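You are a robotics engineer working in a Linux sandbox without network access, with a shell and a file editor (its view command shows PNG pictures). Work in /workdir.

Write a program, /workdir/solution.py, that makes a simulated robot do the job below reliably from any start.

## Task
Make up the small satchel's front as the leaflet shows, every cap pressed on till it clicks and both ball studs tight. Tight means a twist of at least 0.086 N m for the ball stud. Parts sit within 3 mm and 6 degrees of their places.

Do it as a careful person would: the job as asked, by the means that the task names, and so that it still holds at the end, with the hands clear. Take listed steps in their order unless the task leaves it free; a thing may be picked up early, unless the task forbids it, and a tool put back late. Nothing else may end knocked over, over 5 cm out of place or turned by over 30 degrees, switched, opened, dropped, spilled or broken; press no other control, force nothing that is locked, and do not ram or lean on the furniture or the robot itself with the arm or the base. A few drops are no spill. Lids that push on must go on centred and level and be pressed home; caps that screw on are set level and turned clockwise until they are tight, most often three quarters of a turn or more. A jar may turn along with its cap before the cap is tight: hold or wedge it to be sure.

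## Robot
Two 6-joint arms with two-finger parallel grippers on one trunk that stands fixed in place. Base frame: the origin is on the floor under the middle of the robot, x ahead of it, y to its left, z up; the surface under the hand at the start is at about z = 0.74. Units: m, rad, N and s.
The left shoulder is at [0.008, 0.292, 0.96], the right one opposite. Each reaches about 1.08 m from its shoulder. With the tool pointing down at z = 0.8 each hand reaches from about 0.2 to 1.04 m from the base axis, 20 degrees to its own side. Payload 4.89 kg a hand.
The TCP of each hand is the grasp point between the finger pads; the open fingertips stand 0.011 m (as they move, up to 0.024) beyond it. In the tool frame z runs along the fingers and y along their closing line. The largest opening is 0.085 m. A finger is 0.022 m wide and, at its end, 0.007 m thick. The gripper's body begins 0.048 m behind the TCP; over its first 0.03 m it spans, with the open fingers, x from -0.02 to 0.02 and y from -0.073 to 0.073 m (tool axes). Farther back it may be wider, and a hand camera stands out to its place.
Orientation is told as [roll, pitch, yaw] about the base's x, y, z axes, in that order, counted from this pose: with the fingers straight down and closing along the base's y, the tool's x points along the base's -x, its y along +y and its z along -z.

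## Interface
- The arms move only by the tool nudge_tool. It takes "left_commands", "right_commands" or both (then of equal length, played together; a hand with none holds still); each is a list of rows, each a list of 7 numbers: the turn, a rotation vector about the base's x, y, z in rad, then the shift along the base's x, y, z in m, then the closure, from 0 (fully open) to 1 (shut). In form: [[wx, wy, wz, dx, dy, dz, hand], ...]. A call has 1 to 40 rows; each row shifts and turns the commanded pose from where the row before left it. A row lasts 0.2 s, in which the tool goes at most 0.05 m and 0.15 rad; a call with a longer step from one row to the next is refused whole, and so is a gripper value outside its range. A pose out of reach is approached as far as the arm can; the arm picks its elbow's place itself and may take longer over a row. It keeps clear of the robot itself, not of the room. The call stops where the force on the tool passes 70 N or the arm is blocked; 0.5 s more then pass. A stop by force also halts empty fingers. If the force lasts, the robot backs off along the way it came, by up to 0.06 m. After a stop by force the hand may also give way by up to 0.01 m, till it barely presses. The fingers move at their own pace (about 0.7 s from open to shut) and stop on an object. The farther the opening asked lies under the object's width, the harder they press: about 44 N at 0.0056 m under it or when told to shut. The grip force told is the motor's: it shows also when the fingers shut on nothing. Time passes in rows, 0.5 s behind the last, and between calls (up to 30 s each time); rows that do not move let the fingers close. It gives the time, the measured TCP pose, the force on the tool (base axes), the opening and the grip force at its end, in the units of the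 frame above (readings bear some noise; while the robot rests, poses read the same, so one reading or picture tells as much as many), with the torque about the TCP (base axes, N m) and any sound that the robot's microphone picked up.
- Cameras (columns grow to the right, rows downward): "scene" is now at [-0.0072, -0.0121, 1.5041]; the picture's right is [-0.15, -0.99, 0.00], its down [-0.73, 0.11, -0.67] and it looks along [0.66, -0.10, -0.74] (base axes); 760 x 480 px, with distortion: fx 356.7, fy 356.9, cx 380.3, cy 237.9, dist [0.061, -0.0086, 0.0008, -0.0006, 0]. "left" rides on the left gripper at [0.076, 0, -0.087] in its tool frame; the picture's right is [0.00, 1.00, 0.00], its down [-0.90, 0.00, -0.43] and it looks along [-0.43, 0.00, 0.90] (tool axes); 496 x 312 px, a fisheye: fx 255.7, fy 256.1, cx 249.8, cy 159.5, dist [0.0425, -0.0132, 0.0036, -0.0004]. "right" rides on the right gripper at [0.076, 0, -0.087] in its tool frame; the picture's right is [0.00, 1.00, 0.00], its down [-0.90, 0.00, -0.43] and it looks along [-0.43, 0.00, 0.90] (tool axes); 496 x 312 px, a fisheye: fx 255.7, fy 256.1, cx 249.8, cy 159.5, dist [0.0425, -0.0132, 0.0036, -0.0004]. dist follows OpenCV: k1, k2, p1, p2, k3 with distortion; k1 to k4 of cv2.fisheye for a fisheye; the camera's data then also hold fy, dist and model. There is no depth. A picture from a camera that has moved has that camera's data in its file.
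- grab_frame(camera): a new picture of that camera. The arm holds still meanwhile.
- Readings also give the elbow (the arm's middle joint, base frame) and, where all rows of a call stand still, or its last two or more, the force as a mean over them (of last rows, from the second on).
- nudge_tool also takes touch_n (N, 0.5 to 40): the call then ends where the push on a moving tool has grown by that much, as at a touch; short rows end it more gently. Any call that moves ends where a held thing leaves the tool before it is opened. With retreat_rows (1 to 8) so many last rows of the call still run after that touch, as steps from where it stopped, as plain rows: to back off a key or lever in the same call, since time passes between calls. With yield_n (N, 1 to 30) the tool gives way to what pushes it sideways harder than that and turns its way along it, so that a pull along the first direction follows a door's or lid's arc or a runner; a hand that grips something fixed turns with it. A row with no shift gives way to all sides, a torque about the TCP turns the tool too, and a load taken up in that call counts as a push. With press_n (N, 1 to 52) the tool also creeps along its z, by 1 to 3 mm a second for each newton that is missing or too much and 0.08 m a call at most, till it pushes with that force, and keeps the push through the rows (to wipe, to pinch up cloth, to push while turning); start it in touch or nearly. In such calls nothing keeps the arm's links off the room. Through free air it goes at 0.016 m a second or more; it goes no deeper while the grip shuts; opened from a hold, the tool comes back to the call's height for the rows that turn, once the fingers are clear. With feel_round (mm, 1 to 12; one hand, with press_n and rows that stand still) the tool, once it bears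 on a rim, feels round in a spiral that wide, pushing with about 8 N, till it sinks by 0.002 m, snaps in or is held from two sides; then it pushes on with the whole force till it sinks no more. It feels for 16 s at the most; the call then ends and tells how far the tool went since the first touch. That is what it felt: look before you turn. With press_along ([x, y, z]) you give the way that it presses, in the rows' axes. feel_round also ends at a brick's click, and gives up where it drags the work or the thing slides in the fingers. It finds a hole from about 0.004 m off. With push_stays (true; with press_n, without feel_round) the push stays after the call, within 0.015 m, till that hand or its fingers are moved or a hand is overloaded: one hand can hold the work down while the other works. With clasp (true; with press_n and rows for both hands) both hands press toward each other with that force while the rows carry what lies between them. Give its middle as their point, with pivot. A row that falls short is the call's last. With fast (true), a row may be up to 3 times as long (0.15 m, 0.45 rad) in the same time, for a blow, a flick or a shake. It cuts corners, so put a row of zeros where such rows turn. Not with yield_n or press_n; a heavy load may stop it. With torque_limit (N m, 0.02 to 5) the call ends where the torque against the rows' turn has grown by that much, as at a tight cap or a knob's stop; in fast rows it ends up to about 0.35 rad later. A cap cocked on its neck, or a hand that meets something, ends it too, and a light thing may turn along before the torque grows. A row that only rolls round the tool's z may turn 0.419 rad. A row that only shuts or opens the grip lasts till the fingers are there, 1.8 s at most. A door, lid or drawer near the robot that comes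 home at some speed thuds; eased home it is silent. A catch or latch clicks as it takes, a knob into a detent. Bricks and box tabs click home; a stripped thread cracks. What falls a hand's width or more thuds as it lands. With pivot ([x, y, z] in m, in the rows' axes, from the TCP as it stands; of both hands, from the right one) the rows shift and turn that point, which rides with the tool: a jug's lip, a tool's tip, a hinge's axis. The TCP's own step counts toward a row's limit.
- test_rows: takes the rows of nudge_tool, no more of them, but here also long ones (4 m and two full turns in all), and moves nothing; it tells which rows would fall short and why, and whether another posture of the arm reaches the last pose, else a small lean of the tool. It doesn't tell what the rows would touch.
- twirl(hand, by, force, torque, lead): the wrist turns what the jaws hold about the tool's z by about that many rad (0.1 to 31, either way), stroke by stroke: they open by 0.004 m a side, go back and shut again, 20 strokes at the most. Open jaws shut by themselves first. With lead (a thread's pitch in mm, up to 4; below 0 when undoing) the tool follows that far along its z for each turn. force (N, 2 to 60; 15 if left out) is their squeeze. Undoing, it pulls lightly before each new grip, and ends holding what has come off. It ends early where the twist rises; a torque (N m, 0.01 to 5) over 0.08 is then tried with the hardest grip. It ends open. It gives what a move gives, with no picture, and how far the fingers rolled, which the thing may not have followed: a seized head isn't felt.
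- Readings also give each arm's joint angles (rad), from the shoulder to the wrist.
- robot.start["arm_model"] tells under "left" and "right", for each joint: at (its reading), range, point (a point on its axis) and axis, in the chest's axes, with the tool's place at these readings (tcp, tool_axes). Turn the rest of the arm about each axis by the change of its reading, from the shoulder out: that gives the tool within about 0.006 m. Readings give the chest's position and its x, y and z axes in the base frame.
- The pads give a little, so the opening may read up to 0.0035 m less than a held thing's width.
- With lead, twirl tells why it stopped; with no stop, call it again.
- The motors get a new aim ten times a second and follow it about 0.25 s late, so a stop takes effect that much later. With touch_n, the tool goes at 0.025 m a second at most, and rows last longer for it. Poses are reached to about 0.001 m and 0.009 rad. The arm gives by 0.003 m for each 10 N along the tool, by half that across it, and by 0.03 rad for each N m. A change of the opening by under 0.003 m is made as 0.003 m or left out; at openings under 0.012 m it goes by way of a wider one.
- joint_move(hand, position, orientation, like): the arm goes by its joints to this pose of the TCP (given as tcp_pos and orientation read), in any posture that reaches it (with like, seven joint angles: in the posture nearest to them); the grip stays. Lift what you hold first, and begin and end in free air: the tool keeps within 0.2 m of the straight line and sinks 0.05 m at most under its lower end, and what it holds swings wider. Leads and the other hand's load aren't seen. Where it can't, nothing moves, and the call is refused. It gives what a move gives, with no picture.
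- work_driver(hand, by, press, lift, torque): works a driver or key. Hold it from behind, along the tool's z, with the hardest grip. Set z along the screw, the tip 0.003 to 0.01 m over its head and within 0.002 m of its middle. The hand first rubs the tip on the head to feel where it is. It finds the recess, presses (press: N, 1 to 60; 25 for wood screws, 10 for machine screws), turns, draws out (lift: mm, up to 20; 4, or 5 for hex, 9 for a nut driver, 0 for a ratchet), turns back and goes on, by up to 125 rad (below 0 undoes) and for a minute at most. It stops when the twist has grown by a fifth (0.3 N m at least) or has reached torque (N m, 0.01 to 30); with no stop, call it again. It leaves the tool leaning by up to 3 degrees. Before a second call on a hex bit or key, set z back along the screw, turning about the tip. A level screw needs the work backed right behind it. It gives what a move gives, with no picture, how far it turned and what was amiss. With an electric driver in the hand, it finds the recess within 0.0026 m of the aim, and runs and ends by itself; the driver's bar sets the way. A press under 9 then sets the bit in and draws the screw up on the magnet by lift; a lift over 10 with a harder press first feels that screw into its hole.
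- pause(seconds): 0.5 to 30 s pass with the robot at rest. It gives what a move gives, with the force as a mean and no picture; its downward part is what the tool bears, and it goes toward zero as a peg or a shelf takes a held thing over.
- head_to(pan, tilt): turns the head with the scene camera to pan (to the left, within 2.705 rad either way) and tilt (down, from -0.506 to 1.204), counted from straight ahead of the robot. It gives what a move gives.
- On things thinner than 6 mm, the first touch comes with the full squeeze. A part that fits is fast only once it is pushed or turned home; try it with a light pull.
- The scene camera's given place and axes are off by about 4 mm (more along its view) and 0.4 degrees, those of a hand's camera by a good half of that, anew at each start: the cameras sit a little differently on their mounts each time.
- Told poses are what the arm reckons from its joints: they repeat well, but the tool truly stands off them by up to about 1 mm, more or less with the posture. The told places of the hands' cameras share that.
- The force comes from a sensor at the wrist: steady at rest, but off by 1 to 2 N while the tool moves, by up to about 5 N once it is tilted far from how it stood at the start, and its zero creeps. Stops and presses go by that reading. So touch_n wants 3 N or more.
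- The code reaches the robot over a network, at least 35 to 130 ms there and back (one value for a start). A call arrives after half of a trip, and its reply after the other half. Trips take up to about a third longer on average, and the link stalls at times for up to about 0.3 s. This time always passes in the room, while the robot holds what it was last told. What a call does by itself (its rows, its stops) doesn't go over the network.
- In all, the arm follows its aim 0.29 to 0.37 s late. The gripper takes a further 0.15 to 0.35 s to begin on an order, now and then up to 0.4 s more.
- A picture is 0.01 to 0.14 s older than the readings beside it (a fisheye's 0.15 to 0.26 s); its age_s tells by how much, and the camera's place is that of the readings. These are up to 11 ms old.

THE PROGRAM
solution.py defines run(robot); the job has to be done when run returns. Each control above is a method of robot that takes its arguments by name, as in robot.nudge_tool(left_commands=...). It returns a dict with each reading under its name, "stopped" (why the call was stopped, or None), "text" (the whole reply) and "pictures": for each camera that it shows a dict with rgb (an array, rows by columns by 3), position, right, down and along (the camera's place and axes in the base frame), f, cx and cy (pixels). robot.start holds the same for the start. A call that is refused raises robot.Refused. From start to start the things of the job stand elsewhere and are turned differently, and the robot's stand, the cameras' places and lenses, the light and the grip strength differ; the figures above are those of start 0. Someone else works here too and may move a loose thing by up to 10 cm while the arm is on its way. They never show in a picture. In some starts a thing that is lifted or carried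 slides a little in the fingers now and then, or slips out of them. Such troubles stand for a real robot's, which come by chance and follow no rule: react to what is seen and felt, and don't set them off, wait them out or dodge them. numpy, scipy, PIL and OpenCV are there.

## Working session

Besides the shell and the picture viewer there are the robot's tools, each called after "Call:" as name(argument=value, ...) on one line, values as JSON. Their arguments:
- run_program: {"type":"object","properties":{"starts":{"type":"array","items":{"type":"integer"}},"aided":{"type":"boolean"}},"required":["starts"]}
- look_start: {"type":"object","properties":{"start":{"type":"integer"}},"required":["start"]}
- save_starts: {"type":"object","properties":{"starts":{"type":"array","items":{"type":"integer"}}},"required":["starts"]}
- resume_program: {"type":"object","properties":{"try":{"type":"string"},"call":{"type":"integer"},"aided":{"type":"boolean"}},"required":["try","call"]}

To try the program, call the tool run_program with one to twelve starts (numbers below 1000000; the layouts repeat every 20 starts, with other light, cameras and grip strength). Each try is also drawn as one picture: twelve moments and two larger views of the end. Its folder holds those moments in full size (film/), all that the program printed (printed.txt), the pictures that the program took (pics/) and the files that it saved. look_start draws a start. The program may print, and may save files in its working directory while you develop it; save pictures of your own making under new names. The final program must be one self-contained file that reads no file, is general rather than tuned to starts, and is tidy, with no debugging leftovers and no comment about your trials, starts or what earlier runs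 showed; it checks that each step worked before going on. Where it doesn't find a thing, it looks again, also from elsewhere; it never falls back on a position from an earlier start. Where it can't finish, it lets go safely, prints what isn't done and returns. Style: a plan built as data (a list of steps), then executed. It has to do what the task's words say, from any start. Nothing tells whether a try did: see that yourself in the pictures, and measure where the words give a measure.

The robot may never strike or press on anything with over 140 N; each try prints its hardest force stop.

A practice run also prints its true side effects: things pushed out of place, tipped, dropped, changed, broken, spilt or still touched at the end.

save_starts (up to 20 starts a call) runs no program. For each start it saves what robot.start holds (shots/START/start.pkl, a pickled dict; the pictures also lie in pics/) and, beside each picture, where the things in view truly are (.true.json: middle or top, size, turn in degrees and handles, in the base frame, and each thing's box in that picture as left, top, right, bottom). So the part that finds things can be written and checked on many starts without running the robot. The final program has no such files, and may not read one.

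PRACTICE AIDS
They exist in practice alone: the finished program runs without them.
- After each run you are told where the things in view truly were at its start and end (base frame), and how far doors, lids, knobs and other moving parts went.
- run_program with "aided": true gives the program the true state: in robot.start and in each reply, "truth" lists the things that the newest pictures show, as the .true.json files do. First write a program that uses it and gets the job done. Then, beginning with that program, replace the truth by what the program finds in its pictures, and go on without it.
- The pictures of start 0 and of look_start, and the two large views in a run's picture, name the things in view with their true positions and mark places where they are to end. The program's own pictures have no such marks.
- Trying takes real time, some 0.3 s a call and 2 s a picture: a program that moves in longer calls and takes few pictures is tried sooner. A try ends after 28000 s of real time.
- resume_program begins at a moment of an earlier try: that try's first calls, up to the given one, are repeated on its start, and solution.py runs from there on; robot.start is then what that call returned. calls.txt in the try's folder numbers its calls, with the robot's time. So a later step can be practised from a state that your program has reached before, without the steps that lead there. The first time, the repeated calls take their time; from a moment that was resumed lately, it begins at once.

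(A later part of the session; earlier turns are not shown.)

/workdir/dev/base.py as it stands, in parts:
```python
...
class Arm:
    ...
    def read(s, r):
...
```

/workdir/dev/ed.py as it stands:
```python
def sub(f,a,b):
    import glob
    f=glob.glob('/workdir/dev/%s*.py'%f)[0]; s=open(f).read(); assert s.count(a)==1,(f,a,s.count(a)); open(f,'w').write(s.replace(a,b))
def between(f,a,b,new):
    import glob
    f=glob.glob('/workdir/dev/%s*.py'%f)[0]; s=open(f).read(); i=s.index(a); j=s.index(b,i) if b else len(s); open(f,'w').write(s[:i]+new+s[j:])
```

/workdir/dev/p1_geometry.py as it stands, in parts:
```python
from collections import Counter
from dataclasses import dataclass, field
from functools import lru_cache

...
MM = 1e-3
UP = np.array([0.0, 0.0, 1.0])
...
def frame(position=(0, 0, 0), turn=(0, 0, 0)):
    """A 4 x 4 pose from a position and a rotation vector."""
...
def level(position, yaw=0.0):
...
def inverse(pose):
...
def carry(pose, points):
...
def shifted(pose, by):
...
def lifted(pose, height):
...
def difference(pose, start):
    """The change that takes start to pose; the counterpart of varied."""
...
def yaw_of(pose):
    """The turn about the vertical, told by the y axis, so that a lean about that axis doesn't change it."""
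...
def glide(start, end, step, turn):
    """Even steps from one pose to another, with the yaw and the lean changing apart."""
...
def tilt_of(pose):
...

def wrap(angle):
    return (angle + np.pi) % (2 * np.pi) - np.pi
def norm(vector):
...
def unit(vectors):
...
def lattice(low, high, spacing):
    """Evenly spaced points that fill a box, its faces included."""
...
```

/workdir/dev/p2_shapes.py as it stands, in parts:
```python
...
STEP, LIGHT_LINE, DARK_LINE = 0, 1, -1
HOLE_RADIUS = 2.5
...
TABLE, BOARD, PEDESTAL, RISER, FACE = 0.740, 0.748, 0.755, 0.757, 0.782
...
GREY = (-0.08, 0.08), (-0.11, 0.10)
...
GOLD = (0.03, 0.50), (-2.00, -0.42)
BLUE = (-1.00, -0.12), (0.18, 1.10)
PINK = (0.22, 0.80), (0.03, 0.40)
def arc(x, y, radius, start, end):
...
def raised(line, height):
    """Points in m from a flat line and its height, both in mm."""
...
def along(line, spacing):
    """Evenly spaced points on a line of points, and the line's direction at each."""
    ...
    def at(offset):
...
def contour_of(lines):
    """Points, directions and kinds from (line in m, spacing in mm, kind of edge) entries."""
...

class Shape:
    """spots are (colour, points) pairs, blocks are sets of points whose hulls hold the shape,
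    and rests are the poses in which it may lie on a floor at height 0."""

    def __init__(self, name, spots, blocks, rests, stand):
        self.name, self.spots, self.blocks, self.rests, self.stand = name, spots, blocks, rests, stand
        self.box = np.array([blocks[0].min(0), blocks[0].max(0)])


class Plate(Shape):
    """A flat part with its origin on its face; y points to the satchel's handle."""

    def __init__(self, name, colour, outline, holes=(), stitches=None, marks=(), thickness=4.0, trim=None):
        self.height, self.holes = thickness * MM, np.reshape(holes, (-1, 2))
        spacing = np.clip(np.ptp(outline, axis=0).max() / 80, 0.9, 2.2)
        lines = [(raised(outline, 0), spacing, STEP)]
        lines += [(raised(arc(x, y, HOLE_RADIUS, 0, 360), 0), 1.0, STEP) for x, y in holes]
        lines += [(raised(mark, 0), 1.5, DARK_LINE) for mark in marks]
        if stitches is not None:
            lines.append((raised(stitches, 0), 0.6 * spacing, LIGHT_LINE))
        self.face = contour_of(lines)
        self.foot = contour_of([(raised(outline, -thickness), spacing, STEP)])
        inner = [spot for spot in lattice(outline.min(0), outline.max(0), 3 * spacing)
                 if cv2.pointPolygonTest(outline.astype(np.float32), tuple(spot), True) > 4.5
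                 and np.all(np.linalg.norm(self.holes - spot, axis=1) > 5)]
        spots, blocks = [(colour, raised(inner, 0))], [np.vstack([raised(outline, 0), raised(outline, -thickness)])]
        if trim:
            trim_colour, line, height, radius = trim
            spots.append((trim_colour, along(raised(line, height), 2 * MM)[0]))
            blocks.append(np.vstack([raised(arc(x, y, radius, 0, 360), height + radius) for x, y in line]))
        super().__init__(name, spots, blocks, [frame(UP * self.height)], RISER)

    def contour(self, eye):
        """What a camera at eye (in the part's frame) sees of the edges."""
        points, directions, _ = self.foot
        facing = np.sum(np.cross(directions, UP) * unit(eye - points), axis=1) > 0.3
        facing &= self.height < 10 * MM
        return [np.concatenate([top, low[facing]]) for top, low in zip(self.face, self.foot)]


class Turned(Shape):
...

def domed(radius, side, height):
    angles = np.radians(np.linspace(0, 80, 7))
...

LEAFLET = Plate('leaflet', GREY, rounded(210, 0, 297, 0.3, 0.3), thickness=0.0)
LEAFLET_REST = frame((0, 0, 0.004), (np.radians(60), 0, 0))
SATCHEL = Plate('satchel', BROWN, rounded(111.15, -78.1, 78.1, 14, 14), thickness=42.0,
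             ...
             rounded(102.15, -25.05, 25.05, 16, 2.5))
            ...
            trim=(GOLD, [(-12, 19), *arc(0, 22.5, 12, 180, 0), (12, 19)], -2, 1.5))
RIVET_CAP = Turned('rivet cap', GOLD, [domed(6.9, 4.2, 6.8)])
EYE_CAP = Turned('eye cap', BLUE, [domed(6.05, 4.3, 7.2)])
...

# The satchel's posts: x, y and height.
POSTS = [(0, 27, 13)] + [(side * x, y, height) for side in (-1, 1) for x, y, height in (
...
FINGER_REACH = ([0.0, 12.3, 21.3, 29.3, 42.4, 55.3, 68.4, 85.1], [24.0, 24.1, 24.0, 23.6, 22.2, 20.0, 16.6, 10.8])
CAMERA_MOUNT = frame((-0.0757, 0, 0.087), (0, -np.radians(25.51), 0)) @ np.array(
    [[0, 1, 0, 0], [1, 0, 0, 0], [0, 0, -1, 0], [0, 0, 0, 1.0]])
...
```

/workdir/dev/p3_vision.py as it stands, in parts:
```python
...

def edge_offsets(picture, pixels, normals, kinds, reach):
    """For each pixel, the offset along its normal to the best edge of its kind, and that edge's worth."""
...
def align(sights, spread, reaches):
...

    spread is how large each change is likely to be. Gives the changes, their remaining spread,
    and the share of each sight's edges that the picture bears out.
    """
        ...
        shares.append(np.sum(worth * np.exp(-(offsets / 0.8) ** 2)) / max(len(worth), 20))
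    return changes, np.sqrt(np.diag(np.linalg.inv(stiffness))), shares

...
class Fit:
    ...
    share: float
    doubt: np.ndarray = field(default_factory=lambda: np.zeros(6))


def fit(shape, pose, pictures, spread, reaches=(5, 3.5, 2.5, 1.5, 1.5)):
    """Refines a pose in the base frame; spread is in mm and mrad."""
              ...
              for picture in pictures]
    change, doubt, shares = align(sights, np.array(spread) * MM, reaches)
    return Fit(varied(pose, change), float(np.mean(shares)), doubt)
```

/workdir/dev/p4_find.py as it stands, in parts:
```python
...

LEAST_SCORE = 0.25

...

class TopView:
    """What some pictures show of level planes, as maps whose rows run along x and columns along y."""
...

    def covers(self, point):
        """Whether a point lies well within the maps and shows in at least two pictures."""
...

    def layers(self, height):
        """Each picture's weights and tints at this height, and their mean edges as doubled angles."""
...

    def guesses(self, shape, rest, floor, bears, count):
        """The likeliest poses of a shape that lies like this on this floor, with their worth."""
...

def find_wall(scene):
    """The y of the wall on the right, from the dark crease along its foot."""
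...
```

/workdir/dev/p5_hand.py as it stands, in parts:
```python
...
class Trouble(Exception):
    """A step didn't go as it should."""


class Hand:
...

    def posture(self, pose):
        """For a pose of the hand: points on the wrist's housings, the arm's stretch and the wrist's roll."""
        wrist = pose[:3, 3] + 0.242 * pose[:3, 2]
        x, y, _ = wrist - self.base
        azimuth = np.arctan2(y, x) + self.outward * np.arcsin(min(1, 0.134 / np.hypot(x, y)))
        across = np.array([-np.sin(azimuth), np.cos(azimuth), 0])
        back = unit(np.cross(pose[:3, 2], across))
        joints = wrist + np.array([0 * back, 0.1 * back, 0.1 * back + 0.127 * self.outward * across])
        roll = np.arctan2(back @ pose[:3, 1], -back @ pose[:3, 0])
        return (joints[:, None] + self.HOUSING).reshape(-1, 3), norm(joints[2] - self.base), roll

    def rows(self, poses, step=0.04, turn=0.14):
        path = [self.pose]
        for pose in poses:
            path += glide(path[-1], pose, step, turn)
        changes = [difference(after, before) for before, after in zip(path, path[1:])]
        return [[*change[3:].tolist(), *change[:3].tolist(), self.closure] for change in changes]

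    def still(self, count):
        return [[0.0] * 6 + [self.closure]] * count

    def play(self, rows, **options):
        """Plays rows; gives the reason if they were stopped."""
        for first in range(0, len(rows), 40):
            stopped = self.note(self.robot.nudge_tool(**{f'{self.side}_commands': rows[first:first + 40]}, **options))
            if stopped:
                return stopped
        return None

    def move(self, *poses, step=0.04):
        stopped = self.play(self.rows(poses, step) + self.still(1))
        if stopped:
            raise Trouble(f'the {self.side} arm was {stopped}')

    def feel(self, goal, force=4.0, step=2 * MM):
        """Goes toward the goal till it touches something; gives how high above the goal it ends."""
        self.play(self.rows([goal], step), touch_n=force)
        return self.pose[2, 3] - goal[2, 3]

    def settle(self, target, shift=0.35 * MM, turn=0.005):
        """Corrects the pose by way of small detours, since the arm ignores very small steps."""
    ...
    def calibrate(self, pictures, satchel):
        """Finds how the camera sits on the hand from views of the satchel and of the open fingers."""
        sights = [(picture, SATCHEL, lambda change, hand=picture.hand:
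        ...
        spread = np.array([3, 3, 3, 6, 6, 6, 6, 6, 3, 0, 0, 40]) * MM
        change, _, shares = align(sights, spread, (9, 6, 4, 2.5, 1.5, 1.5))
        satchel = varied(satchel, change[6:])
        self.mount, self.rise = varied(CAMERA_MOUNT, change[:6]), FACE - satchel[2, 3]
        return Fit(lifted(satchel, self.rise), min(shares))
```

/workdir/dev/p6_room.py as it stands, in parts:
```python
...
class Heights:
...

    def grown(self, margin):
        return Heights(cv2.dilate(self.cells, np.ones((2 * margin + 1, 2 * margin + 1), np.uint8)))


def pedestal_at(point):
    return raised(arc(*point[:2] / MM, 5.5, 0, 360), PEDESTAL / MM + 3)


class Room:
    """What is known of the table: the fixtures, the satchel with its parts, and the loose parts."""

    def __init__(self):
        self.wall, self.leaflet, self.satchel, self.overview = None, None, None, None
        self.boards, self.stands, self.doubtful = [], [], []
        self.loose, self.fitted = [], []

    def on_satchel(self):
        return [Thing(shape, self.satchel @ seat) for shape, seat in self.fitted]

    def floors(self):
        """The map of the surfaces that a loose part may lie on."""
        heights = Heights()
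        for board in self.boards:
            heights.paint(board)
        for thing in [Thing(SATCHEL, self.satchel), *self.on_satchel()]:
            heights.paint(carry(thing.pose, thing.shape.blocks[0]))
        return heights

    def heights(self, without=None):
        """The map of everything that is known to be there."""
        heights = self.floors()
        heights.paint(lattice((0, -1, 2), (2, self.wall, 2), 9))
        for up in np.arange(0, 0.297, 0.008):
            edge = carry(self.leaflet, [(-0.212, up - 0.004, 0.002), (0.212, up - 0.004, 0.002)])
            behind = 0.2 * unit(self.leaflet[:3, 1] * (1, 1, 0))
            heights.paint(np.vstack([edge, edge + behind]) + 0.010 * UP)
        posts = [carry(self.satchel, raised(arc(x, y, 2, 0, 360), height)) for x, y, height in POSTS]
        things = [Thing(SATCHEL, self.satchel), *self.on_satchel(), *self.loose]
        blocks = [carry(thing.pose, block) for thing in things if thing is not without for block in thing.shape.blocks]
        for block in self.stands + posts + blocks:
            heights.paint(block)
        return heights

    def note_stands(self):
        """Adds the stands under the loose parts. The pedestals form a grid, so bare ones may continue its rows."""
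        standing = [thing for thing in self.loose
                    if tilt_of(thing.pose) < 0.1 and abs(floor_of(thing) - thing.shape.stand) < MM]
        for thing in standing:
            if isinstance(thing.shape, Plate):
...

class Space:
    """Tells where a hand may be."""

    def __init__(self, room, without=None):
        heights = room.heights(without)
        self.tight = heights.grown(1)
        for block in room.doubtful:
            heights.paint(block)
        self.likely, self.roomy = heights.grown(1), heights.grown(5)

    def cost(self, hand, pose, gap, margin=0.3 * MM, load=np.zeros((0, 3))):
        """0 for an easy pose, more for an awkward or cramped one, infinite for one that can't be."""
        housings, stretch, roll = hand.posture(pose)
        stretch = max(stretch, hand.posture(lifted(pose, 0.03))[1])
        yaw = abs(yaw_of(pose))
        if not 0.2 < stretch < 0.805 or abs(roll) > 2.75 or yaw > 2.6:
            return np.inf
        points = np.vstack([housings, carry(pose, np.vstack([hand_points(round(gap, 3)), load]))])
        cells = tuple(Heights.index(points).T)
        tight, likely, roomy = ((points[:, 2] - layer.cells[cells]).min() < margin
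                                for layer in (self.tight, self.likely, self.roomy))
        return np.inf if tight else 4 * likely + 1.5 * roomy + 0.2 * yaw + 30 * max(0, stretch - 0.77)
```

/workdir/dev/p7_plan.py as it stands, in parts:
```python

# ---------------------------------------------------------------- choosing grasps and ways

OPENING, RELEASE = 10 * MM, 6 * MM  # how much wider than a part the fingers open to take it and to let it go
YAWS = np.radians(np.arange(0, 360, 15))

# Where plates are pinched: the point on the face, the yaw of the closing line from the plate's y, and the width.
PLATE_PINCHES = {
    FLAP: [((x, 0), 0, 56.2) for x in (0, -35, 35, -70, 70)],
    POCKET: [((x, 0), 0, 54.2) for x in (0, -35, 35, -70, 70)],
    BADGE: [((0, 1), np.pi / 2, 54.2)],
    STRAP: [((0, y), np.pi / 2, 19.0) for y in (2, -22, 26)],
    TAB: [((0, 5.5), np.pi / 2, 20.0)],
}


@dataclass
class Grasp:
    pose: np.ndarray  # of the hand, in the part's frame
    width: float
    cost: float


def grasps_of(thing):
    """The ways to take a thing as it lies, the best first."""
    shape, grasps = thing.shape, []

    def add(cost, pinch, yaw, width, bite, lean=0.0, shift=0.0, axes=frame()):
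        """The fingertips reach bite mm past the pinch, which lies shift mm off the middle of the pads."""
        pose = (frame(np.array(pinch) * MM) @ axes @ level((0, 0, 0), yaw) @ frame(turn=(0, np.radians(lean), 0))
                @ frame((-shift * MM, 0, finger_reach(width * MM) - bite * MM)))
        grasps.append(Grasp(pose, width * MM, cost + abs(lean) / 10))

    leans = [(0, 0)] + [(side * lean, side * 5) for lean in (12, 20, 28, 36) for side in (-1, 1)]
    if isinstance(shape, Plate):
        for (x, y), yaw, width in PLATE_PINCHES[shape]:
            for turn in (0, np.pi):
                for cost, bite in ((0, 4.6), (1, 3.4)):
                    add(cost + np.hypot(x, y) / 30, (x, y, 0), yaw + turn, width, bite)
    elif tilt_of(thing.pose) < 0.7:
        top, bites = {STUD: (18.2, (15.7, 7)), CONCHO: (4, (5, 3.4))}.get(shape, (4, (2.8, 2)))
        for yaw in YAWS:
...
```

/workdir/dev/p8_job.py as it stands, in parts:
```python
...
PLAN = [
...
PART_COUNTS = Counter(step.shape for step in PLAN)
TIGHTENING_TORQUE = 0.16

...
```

```bash
cd /workdir
python3 - <<'EOF'
exec(open('/workdir/dev/ed.py').read())
sub('p1','from collections import Counter\n','import re\nfrom collections import Counter\nfrom contextlib import suppress\n')
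sub('p1','from dataclasses import dataclass, field\n','from dataclasses import dataclass\n')
sub('p1','''def wrap(angle):''','''def leaning(degrees):
    return frame(turn=(0, np.radians(degrees), 0))


def wrap(angle):''')
sub('p2','''CREAM = ''','''SUEDE = (0.11, 0.25), (-0.33, -0.15)
CREAM = ''')
between('p2','class Shape:','def domed(','''class Shape:
    """blocks are sets of points whose hulls hold the shape, and stand is the height at which it is laid out.

    tilts are those at which it can lie, and tipping is the greatest at which it may be let go to right it.
    """

    def __init__(self, name, colour, blocks, box, stand, tilts, tipping):
        self.name, self.colour, self.blocks, self.points = name, colour, blocks, np.vstack(blocks)
        self.box, self.reach = np.array([box.min(0), box.max(0)]), norm(np.ptp(box, axis=0)) / 2
        self.stand, self.tilts, self.tipping = stand, tilts, np.radians(tipping)

    def rest(self, tilt=0):
        """Its pose when it lies at this tilt on a floor at height 0."""
        return lifted(leaning(tilt), -carry(leaning(tilt), self.points)[:, 2].min())


class Plate(Shape):
    """A flat part with its origin on its face and a plain back; y points to the satchel's handle."""

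    def __init__(self, name, colour, outline, holes=(), stitches=None, marks=(), thickness=4.0, trim=None):
        self.height, holes = thickness * MM, np.reshape(holes, (-1, 2))
        spacing = np.clip(np.ptp(outline, axis=0).max() / 80, 0.9, 2.2)
        top, bottom = ([(raised(outline, z), spacing, STEP)]
                       + [(raised(arc(x, y, HOLE_RADIUS, 0, 360), z), 1.0, STEP) for x, y in holes]
                       for z in (0, -thickness))
        top += [(raised(mark, 0), 1.5, DARK_LINE) for mark in marks]
        if stitches is not None:
            top.append((raised(stitches, 0), 0.6 * spacing, LIGHT_LINE))
        self.from_above = contour_of(top), contour_of(bottom[:1])
        self.from_below = contour_of(bottom), contour_of(top[:1])
        self.inner = raised([spot for spot in lattice(outline.min(0), outline.max(0), 3 * spacing)
                             if cv2.pointPolygonTest(outline.astype(np.float32), tuple(spot), True) > 4.5
                             and np.all(np.linalg.norm(holes - spot, axis=1) > 5)], 0)
        self.trim, blocks = [], [np.vstack([raised(outline, 0), raised(outline, -thickness)])]
        if trim:
            trim_colour, line, height, radius = trim
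            self.trim = [(trim_colour, along(raised(line, height), 2 * MM)[0])]
            blocks.append(np.vstack([raised(arc(x, y, radius, 0, 360), height + radius) for x, y in line]))
        super().__init__(name, colour, blocks, blocks[0], RISER, (0, 180), 72)

    def spots(self, pose):
        """(colour, points) pairs for the side that is up."""
        return [(self.colour, self.inner) if pose[2, 2] > 0 else (SUEDE, self.inner - UP * self.height), *self.trim]

    def contour(self, eye):
        """What a camera at eye (in the part's frame) sees of the edges."""
        near, far = self.from_above if eye[2] > -self.height else self.from_below
        facing = np.sum(np.cross(far[1], UP) * unit(eye - far[0]), axis=1) > 0.3
        facing &= self.height < 10 * MM
        return [np.concatenate([one, other[facing]]) for one, other in zip(near, far)]


class Turned(Shape):
    """A round part with its origin in the middle of its foot, made of convex (radius, height) profiles.

    A bore goes through it; a socket opens in its foot only.
    """

    def __init__(self, name, colour, profiles, tilts, tipping, bore=None, socket=None):
        self.bore, self.socket = bore, socket
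        self.radius, self.height = np.vstack(profiles).max(0) * MM
        ring = unit(along(arc(0, 0, 1, 0, 360), 0.1)[0])
        bodies = [np.vstack([raised(radius * ring, height) for radius, height in profile]) for profile in profiles]
        self.inner = np.vstack([0.6 * body[::7] + 0.4 * body.mean(0) for body in bodies])
        if bore:
            self.inner = raised(0.65 * self.radius / MM * ring[::3], self.height / MM)
        super().__init__(name, colour, bodies, np.vstack(bodies), PEDESTAL, tilts, tipping)

    def spots(self, pose):
        return [(self.colour, self.inner)]

    def contour(self, eye):
        """The silhouette from eye (in the part's frame), and the rims of a flat face."""
        sight = unit(UP * self.height / 2 - eye)
        axes = np.linalg.svd(sight[None])[2][1:]

        def flat(points):
            return ((points - eye) @ axes.T * norm(eye) / ((points - eye) @ sight)[:, None] / MM).astype(np.float32)

        rims = [body[cv2.convexHull(flat(body), returnPoints=False)[:, 0]] for body in self.blocks]
        pieces = []
        for rim in rims:
            points, directions, kinds = contour_of([(np.vstack([rim, rim[:1]]), 0.7, STEP)])
            free = np.ones(len(points), bool)
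            for hull in (flat(other) for other in rims if other is not rim):
                free &= [cv2.pointPolygonTest(hull, (float(u), float(v)), True) < -0.4 for u, v in flat(points)]
            pieces.append((points[free], directions[free], kinds[free]))
        hole = self.bore or (self.socket if sight[2] > 0.4 else None)
        if hole:
            top = self.height / MM if eye[2] > 0 else 0.0
            near = np.degrees(np.arctan2(eye[1], eye[0]))
            pieces.append(contour_of([(raised(arc(0, 0, hole, 0, 360), top), 0.6, STEP),
                                      (raised(arc(0, 0, self.radius / MM, near - 55, near + 55), top), 0.7, STEP)]))
        return [np.concatenate(column) for column in zip(*pieces)]


''')
between('p2','def domed(','LEAFLET = ','''def domed_cap(name, colour, radius, side, height):
    angles = np.radians(np.linspace(0, 80, 7))
    dome = zip(radius * np.cos(angles), side + (height - side) * np.sin(angles) / np.sin(angles[-1]))
    return Turned(name, colour, [[(radius, 0), *dome]], (0, 90, 180), 92, socket=2.2)


''')
between('p2',"RIVET_CAP = ","# The satchel's posts",'''RIVET_CAP = domed_cap('rivet cap', GOLD, 6.9, 4.2, 6.8)
EYE_CAP = domed_cap('eye cap', BLUE, 6.05, 4.3, 7.2)
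NOSE_CAP = domed_cap('nose cap', PINK, 6.05, 4.3, 7.2)
CONCHO = Turned('silver concho', GREY, [[(11.1, 0), (11.1, 4)]], (0,), 45, bore=2.6)
STUD = Turned('ball stud', GOLD, [[(7.9, 0), (7.9, 7.2), (5, 9.5)], arc(0, 18.2, 8.25, -70, 80)], (0, 90), 5)

# Boxes that lie within the satchel's body and its handle's bar.
SATCHEL_BOXES = np.array([[(-107, -74, -42), (107, 74, -1.5)], [(-29, 100, -25), (29, 108, -17)]]) * MM

''')
sub('p2','CAMERA_MOUNT = frame((-0.0757, 0, 0.087), (0, -np.radians(25.51), 0)) @ np.array(','CAMERA_MOUNT = frame((-0.0757, 0, 0.087)) @ leaning(-25.51) @ np.array(')
sub('p3','''    doubt: np.ndarray = field(default_factory=lambda: np.zeros(6))
''','')
sub('p3','''    how large each change is likely to be. Gives the changes, their remaining spread,
    and the share of each sight's edges that the picture bears out.'''.strip(),'''how large each change is likely to be. Gives the changes,
    and the share of each sight's edges that the picture bears out.''')
sub('p3','return changes, np.sqrt(np.diag(np.linalg.inv(stiffness))), shares','return changes, shares')
sub('p3','change, doubt, shares = align','change, shares = align')
sub('p3','float(np.mean(shares)), doubt)','float(np.mean(shares)))')
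sub('p3','def fit(shape, pose, pictures, spread, reaches=(5, 3.5, 2.5, 1.5, 1.5)):','def fit(shape, pose, pictures, spread, reaches=NEAR):')
sub('p3','''def edge_offsets(''','''# How many pixels off an edge is sought, round by round.
NEAR = (5, 3.5, 2.5, 1.5, 1.5)
FAR = (9, 7, *NEAR)


def edge_offsets(''')
sub('p5','change, _, shares = align(sights, spread, (9, 6, 4, 2.5, 1.5, 1.5))','change, shares = align(sights, spread, FAR)')

between('p4','LEAST_SCORE = ','class TopView:','''# Scores from which a reading is worth a closer look, is believed where it was expected, and is believed anywhere.
FAINT, FAIR, SURE = 0.12, 0.25, 0.36


@dataclass(eq=False)
class Thing:
    shape: Shape
    pose: np.ndarray
    score: float = 1.0
    inspected: bool = False

    @property
    def middle(self):
        return carry(self.pose, self.shape.box.mean(0))

    @property
    def points(self):
        return carry(self.pose, self.shape.points)

    @property
    def floor(self):
        return self.points[:, 2].min()

    @property
    def resting_tilt(self):
        """The nearest tilt at which it can lie, in degrees."""
        return min(self.shape.tilts, key=lambda tilt: abs(np.radians(tilt) - tilt_of(self.pose)))

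    def turned(self, turn):
        """Its pose after a turn about its middle."""
        return frame(self.middle, turn) @ shifted(self.pose, -self.middle)

    def repeats(self, other, pictures):
        """Whether this is only another reading of what the pictures show of the other."""
        if self.shape.spots(self.pose)[0][0] != other.shape.spots(other.pose)[0][0]:
            return False
        if norm(self.middle - other.middle) > self.shape.reach + other.shape.reach + 0.05:
            return False
        shares = []
        for picture in [picture for picture in pictures if picture.shows(self.middle)] or pictures:
            hulls = [cv2.convexHull(picture.project(thing.points).astype(np.float32)) for thing in (self, other)]
            shares.append(cv2.intersectConvexConvex(*hulls)[0] / max(1, min(map(cv2.contourArea, hulls))))
        return np.mean(shares) > 0.4


def is_round(shape, pose):
    """Whether the shape looks the same however it is turned about the vertical."""
    return isinstance(shape, Turned) and abs(pose[2, 2]) > 0.99


def colour_match(shape, pose, pictures):
    """From 0 to 1, how well the pictures show the shape's colours where this pose puts them."""
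    matches = []
    for colour, spots in shape.spots(pose):
        points = carry(pose, spots)
        values = np.concatenate([likeness(sample(picture.tint, picture.project(points)[None])[0], colour)
                                 [picture.shows(points)] for picture in pictures])
        matches.append(values.mean() if len(values) else 0.0)
    return matches[0] * np.mean(matches) ** 0.5


def socket_match(thing, pictures):
    """From 0.5 to 1, how well the pictures bear out a cap's way up: its socket shows as a dark middle."""
    shape, upright = thing.shape, thing.resting_tilt == 0
    if not isinstance(shape, Turned) or not shape.socket or thing.resting_tilt == 90:
        return 1.0
    end = np.vstack([(0, 0), arc(0, 0, 0.65 * shape.radius / MM, 0, 360)])
    points = carry(thing.pose, raised(end, upright * shape.height / MM))
    lights = [sample(picture.lab[..., 0], picture.project(points)[None])[0]
              for picture in pictures if picture.shows(points[0])]
    ratio = np.mean([light[0] / (np.median(light[1:]) + 1) for light in lights] or [1])
    return float(np.interp(ratio, (0.72, 0.88), (0.5, 1) if upright else (1, 0.5)))


def judged(shape, pose, pictures, spread, reaches=NEAR):
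    """Fits a shape near a pose, and scores it by its edges and its colours."""
    pictures = [picture for picture in pictures if picture.shows(carry(pose, shape.inner)).mean() > 0.3]
    if not pictures:
        return Thing(shape, pose, 0.0)
    result = fit(shape, pose, pictures, spread, reaches)
    return Thing(shape, result.pose, result.share * colour_match(shape, result.pose, pictures))


def best(things):
    return max(things, key=lambda thing: thing.score)


def level_reading(guess, pictures):
    """Judges a guess, also the other way round, and a long thing also shifted along its length."""
    shape = guess.shape
    if is_round(shape, guess.pose):
        return judged(shape, guess.pose, pictures, [3, 3, 2.5, 0, 0, 0])
    size = np.ptp(shape.box, axis=0)
    shifts = (0, -5 * MM, 5 * MM) if size.max() > 3 * np.median(size) else (0,)
    return best(judged(shape, shifted(guess.turned(UP * yaw), shift * guess.pose[:3, np.argmax(size)]), pictures,
                       [3, 3, 2.5, 0, 0, 80]) for yaw in (0, np.pi) for shift in shifts)


def slanted_reading(thing, pictures):
    """A clearly better reading in which the thing is propped up at one side, or else the thing itself."""
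    shape, spread = thing.shape, [5, 5, 6, 200, 200, 100]
    across = np.minimum(1, 0.045 / np.ptp(shape.box, axis=0))
    turns = [sign * angle * across[1 - axis] ** 0.7 * thing.pose[:3, axis]
             for axis in (0, 1) for sign in (-1, 1) for angle in (0.4, 0.85)]
    slanted = best(judged(shape, thing.turned(turn), pictures, spread, FAR) for turn in [np.zeros(3), *turns])
    for _ in range(2):
        slanted = best([slanted, *(judged(shape, slanted.turned(angle * slanted.pose[:3, 2]), pictures, spread, FAR)
                                   for angle in (0, np.pi))])
    return slanted if slanted.score > thing.score + 0.08 else thing


''')
between('p4','    def covers(','    def layers(','')
between('p4','    def guesses(','def find_wall(','''    def guesses(self, shape, tilt, floor, bears, least):
        """The likeliest places of a shape that lies at this tilt on this floor."""
        rest = shape.rest(tilt)
        points, directions, kinds = shape.contour(carry(inverse(rest), 0.2 * UP))
        chosen = np.flatnonzero(kinds == STEP)[::max(1, np.sum(kinds == STEP) // 60)]
        points, directions = carry(rest, points[chosen]), directions[chosen] @ rest[:3, :3].T
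        colour, spots = shape.spots(rest)[0]
        spots = carry(rest, spots[::max(1, len(spots) // 25)])
        height = floor + np.median(points[:, 2])
        tinted = self.coloured(colour, height).astype(np.float32)
        edges, slants, tints = (cv2.GaussianBlur(layer, (0, 0), 0.8).ravel()
                                for layer in (*np.moveaxis(self.layers(height)[2], -1, 0), tinted))
        radius = int(np.linalg.norm(points[:, :2], axis=1).max() / self.cell) + 2
        cells = np.argwhere(cv2.blur(tinted, (5, 5)) > 0.3)
        cells = cells[np.all((cells >= radius) & (cells < self.counts - radius), axis=1)
                      & ((cells.sum(1) % 2 == 0) | (radius < 30))]
        cells = cells[bears(self.places(cells), floor)]
        strides = np.array([self.counts[1], 1])
        starts = (cells @ strides)[:, None]
        yaws = [0.0] if is_round(shape, rest) else np.linspace(0, 2 * np.pi, 12 + 2 * radius, endpoint=False)
        worths = []
        for yaw in yaws:
            on_edges, on_spots = (starts + np.round(carry(level((0, 0, 0), yaw), at)[:, :2] / self.cell).astype(int)
                                  @ strides for at in (points, spots))
            doubled = 2 * (np.arctan2(directions[:, 1], directions[:, 0]) + yaw + np.pi / 2).astype(np.float32)
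            outline = (edges[on_edges] @ np.cos(doubled) + slants[on_edges] @ np.sin(doubled)) / len(points)
            worths.append((outline + tints[on_spots].mean(1)) / 2)
        worths, guesses = np.array(worths), []
        peaks = worths.max(0)
        while len(guesses) < 12 and len(peaks) and peaks.max() > least:
            peak = np.argmax(peaks)
            pose = level((*self.places(cells[peak]), floor), yaws[np.argmax(worths[:, peak])]) @ rest
            guesses.append(Thing(shape, pose, peaks[peak]))
            peaks[np.linalg.norm(cells - cells[peak], axis=1) < max(6, radius / 3)] = 0
        return guesses

    def find(self, shape, floors, bears, count, known=(), astray=False):
        """Readings of about count things of this shape, on those floors for which bears(places, floor) holds.

        Known things are passed over. A thing that is astray may lie in any way.
        """
        things = []
        for tilt in shape.tilts if astray or shape is STUD else (0,):
            guesses = [guess for floor in floors for guess in self.guesses(shape, tilt, floor, bears, 0.45 - astray / 10)]
            chosen = []
            for guess in sorted(guesses, key=lambda guess: -guess.score):
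                if (len(chosen) < 2 * count and not any(guess.repeats(other, self.pictures) for other in known)
                        and sum(guess.repeats(other, self.pictures) for other in chosen) < 2):
                    chosen.append(guess)
            things += [level_reading(guess, self.pictures) for guess in chosen]
            if astray and chosen and best(things).score < 0.5:
                things += [slanted_reading(thing, self.pictures) for thing in things[-len(chosen):][:2]]
        for thing in things:
            thing.score *= socket_match(thing, self.pictures) if astray else 1
        return things


def find_satchel(view):
    """The satchel's pose, or None."""
    found = [thing for thing in view.find(SATCHEL, [TABLE], lambda places, floor: slice(None), 2) if thing.score > 0.1]
    return lifted(best(found).pose, FACE - best(found).pose[2, 3]) if found else None


''')
EOF
sed -n 1,60p dev/p4_find.py >/dev/null
```

```text
(no output)
```

```bash
cd /workdir; python3 - <<'EOF'
exec(open('/workdir/dev/ed.py').read())
sub('p5','''    """A step didn't go as it should."""

''','''    """Something didn't go as it should; it can be tried again."""


class Slip(Trouble):
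    """A part has left the fingers."""


class GiveUp(Exception):
    """The job can't be finished."""

''')
between('p5','    def posture(','    def still(','''    def posture(self, pose):
        """For a pose of the hand: points on the wrist's housings, the arm's stretch, and whether the wrist can take it."""
        wrist = pose[:3, 3] + 0.242 * pose[:3, 2]
        x, y, _ = wrist - self.base
        azimuth = np.arctan2(y, x) + self.outward * np.arcsin(min(1, 0.134 / np.hypot(x, y)))
        across = np.array([-np.sin(azimuth), np.cos(azimuth), 0])
        back = unit(np.cross(pose[:3, 2], across))
        joints = wrist + np.array([0 * back, 0.1 * back, 0.1 * back + 0.127 * self.outward * across])
        roll = np.arctan2(back @ pose[:3, 1], -back @ pose[:3, 0])
        possible = (abs(roll) < 2.75 and abs(yaw_of(pose)) < 2.6 and abs(across @ pose[:3, 2]) < 0.88
                    and abs(pose[2, 1]) < 0.55 and tilt_of(pose) < 1.4 and norm(wrist[:2]) > 0.25)
        return (joints[:, None] + self.HOUSING).reshape(-1, 3), norm(joints[2] - self.base), possible

    def rows(self, poses, step=None):
        """Rows through these poses, with a halt at each; climbs and descents go at half speed."""
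        rows = []
        for start, end in zip([self.pose, *poses], poses):
            way = difference(end, start)
            if norm(way) > 1e-6:
                path = [start, *glide(start, end, step or (0.02 if abs(way[2]) > norm(way[:2]) else 0.04), 0.14)]
                changes = [difference(after, before) for before, after in zip(path, path[1:])]
                rows += [[*change[3:].tolist(), *change[:3].tolist(), self.closure] for change in changes] + self.still(1)
        return rows

''')
between('p5','    def play(','    def feel(','''    def play(self, rows, **options):
        """Plays rows; gives the reason if they were stopped."""
        for first in range(0, len(rows), 40):
            stopped = self.note(self.robot.nudge_tool(**{f'{self.side}_commands': rows[first:first + 40]}, **options))
            if stopped and 'left the tool' in stopped:
                raise Slip(f'a part slipped from the {self.side} hand')
            if stopped:
                return stopped
        return None

    def move(self, *poses, step=None):
        stopped = self.play(self.rows(poses, step))
        error = difference(poses[-1], self.pose)
        if stopped or norm(error[:3]) > 0.008 or norm(error[3:]) > 0.08:
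            raise Trouble(f'the {self.side} arm fell short of its goal')

''')
sub('p5','''def settle(self, target, shift=0.35 * MM, turn=0.005):''','''def settle(self, target, shift=0.4 * MM, turn=0.012):''')

between('p6','class Room:','class Space:','''class Room:
    """What is known of the table: the fixtures, the satchel with its parts, and the loose parts."""

    def __init__(self):
        self.wall, self.leaflet, self.overview = None, None, None
        self.satchel, self.satchel_home = None, None
        self.boards, self.stands = [], []
        self.loose, self.fitted = [], []
        self.failures = []  # poses of a hand that didn't work out

    @property
    def wanted(self):
        return PART_COUNTS - Counter(shape for shape, _ in self.fitted)

    @property
    def missing(self):
        return self.wanted - Counter(thing.shape for thing in self.loose)

    def loose_of(self, shape):
        return [thing for thing in self.loose if thing.shape is shape]

    def forget(self, thing):
        self.loose = [other for other in self.loose if other is not thing]

    def on_satchel(self):
        return [Thing(shape, self.satchel @ seat) for shape, seat in self.fitted]

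    def floors(self):
        """The map of the broad surfaces that a loose part may lie on."""
        heights = Heights()
        for board in self.boards:
            heights.paint(board)
        for thing in [Thing(SATCHEL, self.satchel), *self.on_satchel()]:
            heights.paint(carry(thing.pose, thing.shape.blocks[0]))
        return heights

    def heights(self, without=None):
        """The map of everything that is known to be there."""
        heights = self.floors()
        heights.paint(lattice((0, -1, 2), (2, self.wall, 2), 9))
        for up in np.arange(0, 0.297, 0.008):
            edge = carry(self.leaflet, [(-0.212, up - 0.004, 0.002), (0.212, up - 0.004, 0.002)])
            behind = 0.2 * unit(self.leaflet[:3, 1] * (1, 1, 0))
            heights.paint(np.vstack([edge, edge + behind]) + 0.010 * UP)
        posts = [carry(self.satchel, raised(arc(x, y, 2, 0, 360), height)) for x, y, height in POSTS]
        things = [Thing(SATCHEL, self.satchel), *self.on_satchel(), *self.loose]
        blocks = [carry(thing.pose, block) for thing in things if thing is not without for block in thing.shape.blocks]
        for block in self.stands + posts + blocks:
            heights.paint(block)
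        return heights

    def note_stands(self):
        """Adds the stands under the loose parts. The pedestals form a grid, so bare ones may continue its rows."""
        standing = [thing for thing in self.loose if tilt_of(thing.pose) < 0.1 and abs(thing.floor - thing.shape.stand) < MM]
        self.stands = [carry(thing.pose, thing.shape.blocks[0] * (0.85, 0.85, 0) - thing.shape.height * UP)
                       for thing in standing if isinstance(thing.shape, Plate)]
        feet = [thing.pose[:3, 3] for thing in standing if isinstance(thing.shape, Turned)]
        beyond = [2 * one - two for one in feet for two in feet if abs(norm(one - two) - 0.045) < 0.004]
        floors, taken = self.floors(), np.vstack([np.zeros(3), *(thing.points for thing in self.loose)])
        bare = [point for point in beyond if floors.at(point) > TABLE + MM
                and np.linalg.norm(taken[:, :2] - point[:2], axis=1).min() > 2.5 * MM]
        self.stands += [raised(arc(*point[:2] / MM, 5, 0, 360), PEDESTAL / MM + 3) for point in feet + bare]

    def rested(self, thing):
        """The thing at the height of the floor under it, if it is near to one."""
        under = self.floors().at(thing.middle + lattice((-0.01, -0.01, 0), (0.01, 0.01, 0), 0.01)).tolist()
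        if np.any(np.isclose(under, BOARD)) and tilt_of(thing.pose) < 0.1:
            under.append(thing.shape.stand)
        drop = min(np.array(under) - thing.floor, key=abs)
        return Thing(thing.shape, lifted(thing.pose, drop if abs(drop) < 2.5 * MM else 0), thing.score)

    def distinct(self, things, view, least):
        """Those readings that score well enough and repeat no other thing, the best first."""
        known, kept = self.loose + self.on_satchel(), []
        for thing in sorted(things, key=lambda thing: -thing.score * thing.shape.reach ** 0.5):
            if thing.score > least and not any(thing.repeats(other, view.pictures) for other in known + kept):
                kept.append(self.rested(thing))
        return sorted(kept, key=lambda thing: -thing.score)

    def note(self, things):
        """Adds loose parts; of a shape that there would be too many of, the best seen are kept."""
        things = sorted(self.loose + things, key=lambda thing: -thing.score)
        self.loose = [thing for place, thing in enumerate(things)
                      if sum(other.shape is thing.shape for other in things[:place]) < self.wanted[thing.shape]]

    def laid_out(self, view):
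        """The parts that a view shows on their stands or lying flat beside them."""
        floors, found = self.floors(), []

        def bears(places, floor):
            around = places[:, None] + lattice((-0.008, -0.008), (0.008, 0.008), 0.008)
            return np.any(abs(floors.at(around) - min(floor, BOARD)) < MM, axis=1)

        for shape in PART_COUNTS:
            alike = sum(count for other, count in PART_COUNTS.items() if other.colour == shape.colour)
            found += view.find(shape, [shape.stand, BOARD, TABLE], bears, alike + 1)
        for thing in found:
            thing.score *= 1 if abs(thing.floor - thing.shape.stand) < 3.5 * MM else 0.8
        return self.distinct(found, view, FAIR)

    def strays(self, view, least):
        """The missing parts that a view shows, on whatever they may have fallen."""
        heights, floors, found = self.heights(), self.floors().grown(-6), []
        for shape in self.missing:
            props = heights.grown(int(shape.reach / MM))

            def bears(places, floor, props=props):
                return ((floors.at(places) < floor + 0.005) & (props.at(places) > floor - 0.005)
                        & (heights.at(places) < FACE + 0.05))

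            found += view.find(shape, np.arange(TABLE, FACE + 0.016, 0.007), bears, 2, self.loose + self.on_satchel(), True)
        return self.distinct(found, view, least)

    def free_spot(self, without):
        """A bare place on the table in front of the satchel."""
        view = self.overview
        places = view.places(np.moveaxis(np.indices(view.counts), 0, -1))
        bare = (view.coloured(GREY, TABLE) > 0.5) & (self.heights(without).at(places) < TABLE + MM)
        room = cv2.distanceTransform(bare.astype(np.uint8), cv2.DIST_L2, 3) * view.cell
        away = np.linalg.norm(places - (self.satchel[0, 3] - 0.2, -0.05), axis=-1)
        return np.r_[places[np.unravel_index(np.argmin(away + 5 * np.maximum(0.10 - room, 0)), away.shape)], TABLE]


''')
between('p6','def pedestal_at(','class Room:','')
between('p6','    def grown(','class Room:','''    def grown(self, margin):
        """The map with everything widened by margin mm, or narrowed if that is below 0."""
        kernel = np.ones((2 * abs(margin) + 1,) * 2, np.uint8)
        return Heights((cv2.dilate if margin > 0 else cv2.erode)(self.cells, kernel))


''')
between('p6','class Space:',None,'''class Space:
    """Tells where a hand may be."""

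    def __init__(self, room, without=None):
        self.heights, self.failures = room.heights(without), room.failures
        self.tight, self.roomy, self.costs = self.heights.grown(1), self.heights.grown(5), {}

    def cost(self, hand, pose, gap, margin=0.3 * MM, load=np.zeros((0, 3))):
        """0 for an easy pose, more for an awkward or cramped one, infinite for one that can't be."""
        housings, stretch, possible = hand.posture(pose)
        stretch = max(stretch, hand.posture(lifted(pose, 0.03))[1])
        if not (possible and 0.2 < stretch < 0.805):
            return np.inf
        points = np.vstack([housings, carry(pose, np.vstack([hand_points(round(gap, 3)), load]))])
        cells = tuple(Heights.index(points).T)
        tight, cramped = ((points[:, 2] - layer.cells[cells]).min() < margin for layer in (self.tight, self.roomy))
        return np.inf if tight else 1.5 * cramped + 0.2 * abs(yaw_of(pose)) + 30 * max(0, stretch - 0.77)

    def rate(self, hand, pose, gap, margin=0.3 * MM):
        """Like cost, but a pose is dearer once it has failed, and out of the question after two failures."""
        key = hand.side, (pose.round(4) + 0.0).tobytes(), gap, margin
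        if key not in self.costs:
            failures = sum(norm(pose[:2, 3] - other[:2, 3]) < 0.008 and norm(pose[:3, :3] - other[:3, :3]) < 0.45
                           for side, other in self.failures if side == hand.side)
            self.costs[key] = self.cost(hand, pose, gap, margin) + (0, 5, np.inf)[min(failures, 2)]
        return self.costs[key]

    def hides(self, point, eye):
        """Whether something stands between a point and an eye."""
        ray = point + np.linspace(0.012, 0.09, 20)[:, None] * unit(eye - point)
        return np.any(self.heights.at(ray) > ray[:, 2])
''')

open('/workdir/dev/p7_plan.py','w').write('''

# ---------------------------------------------------------------- choosing grasps and ways

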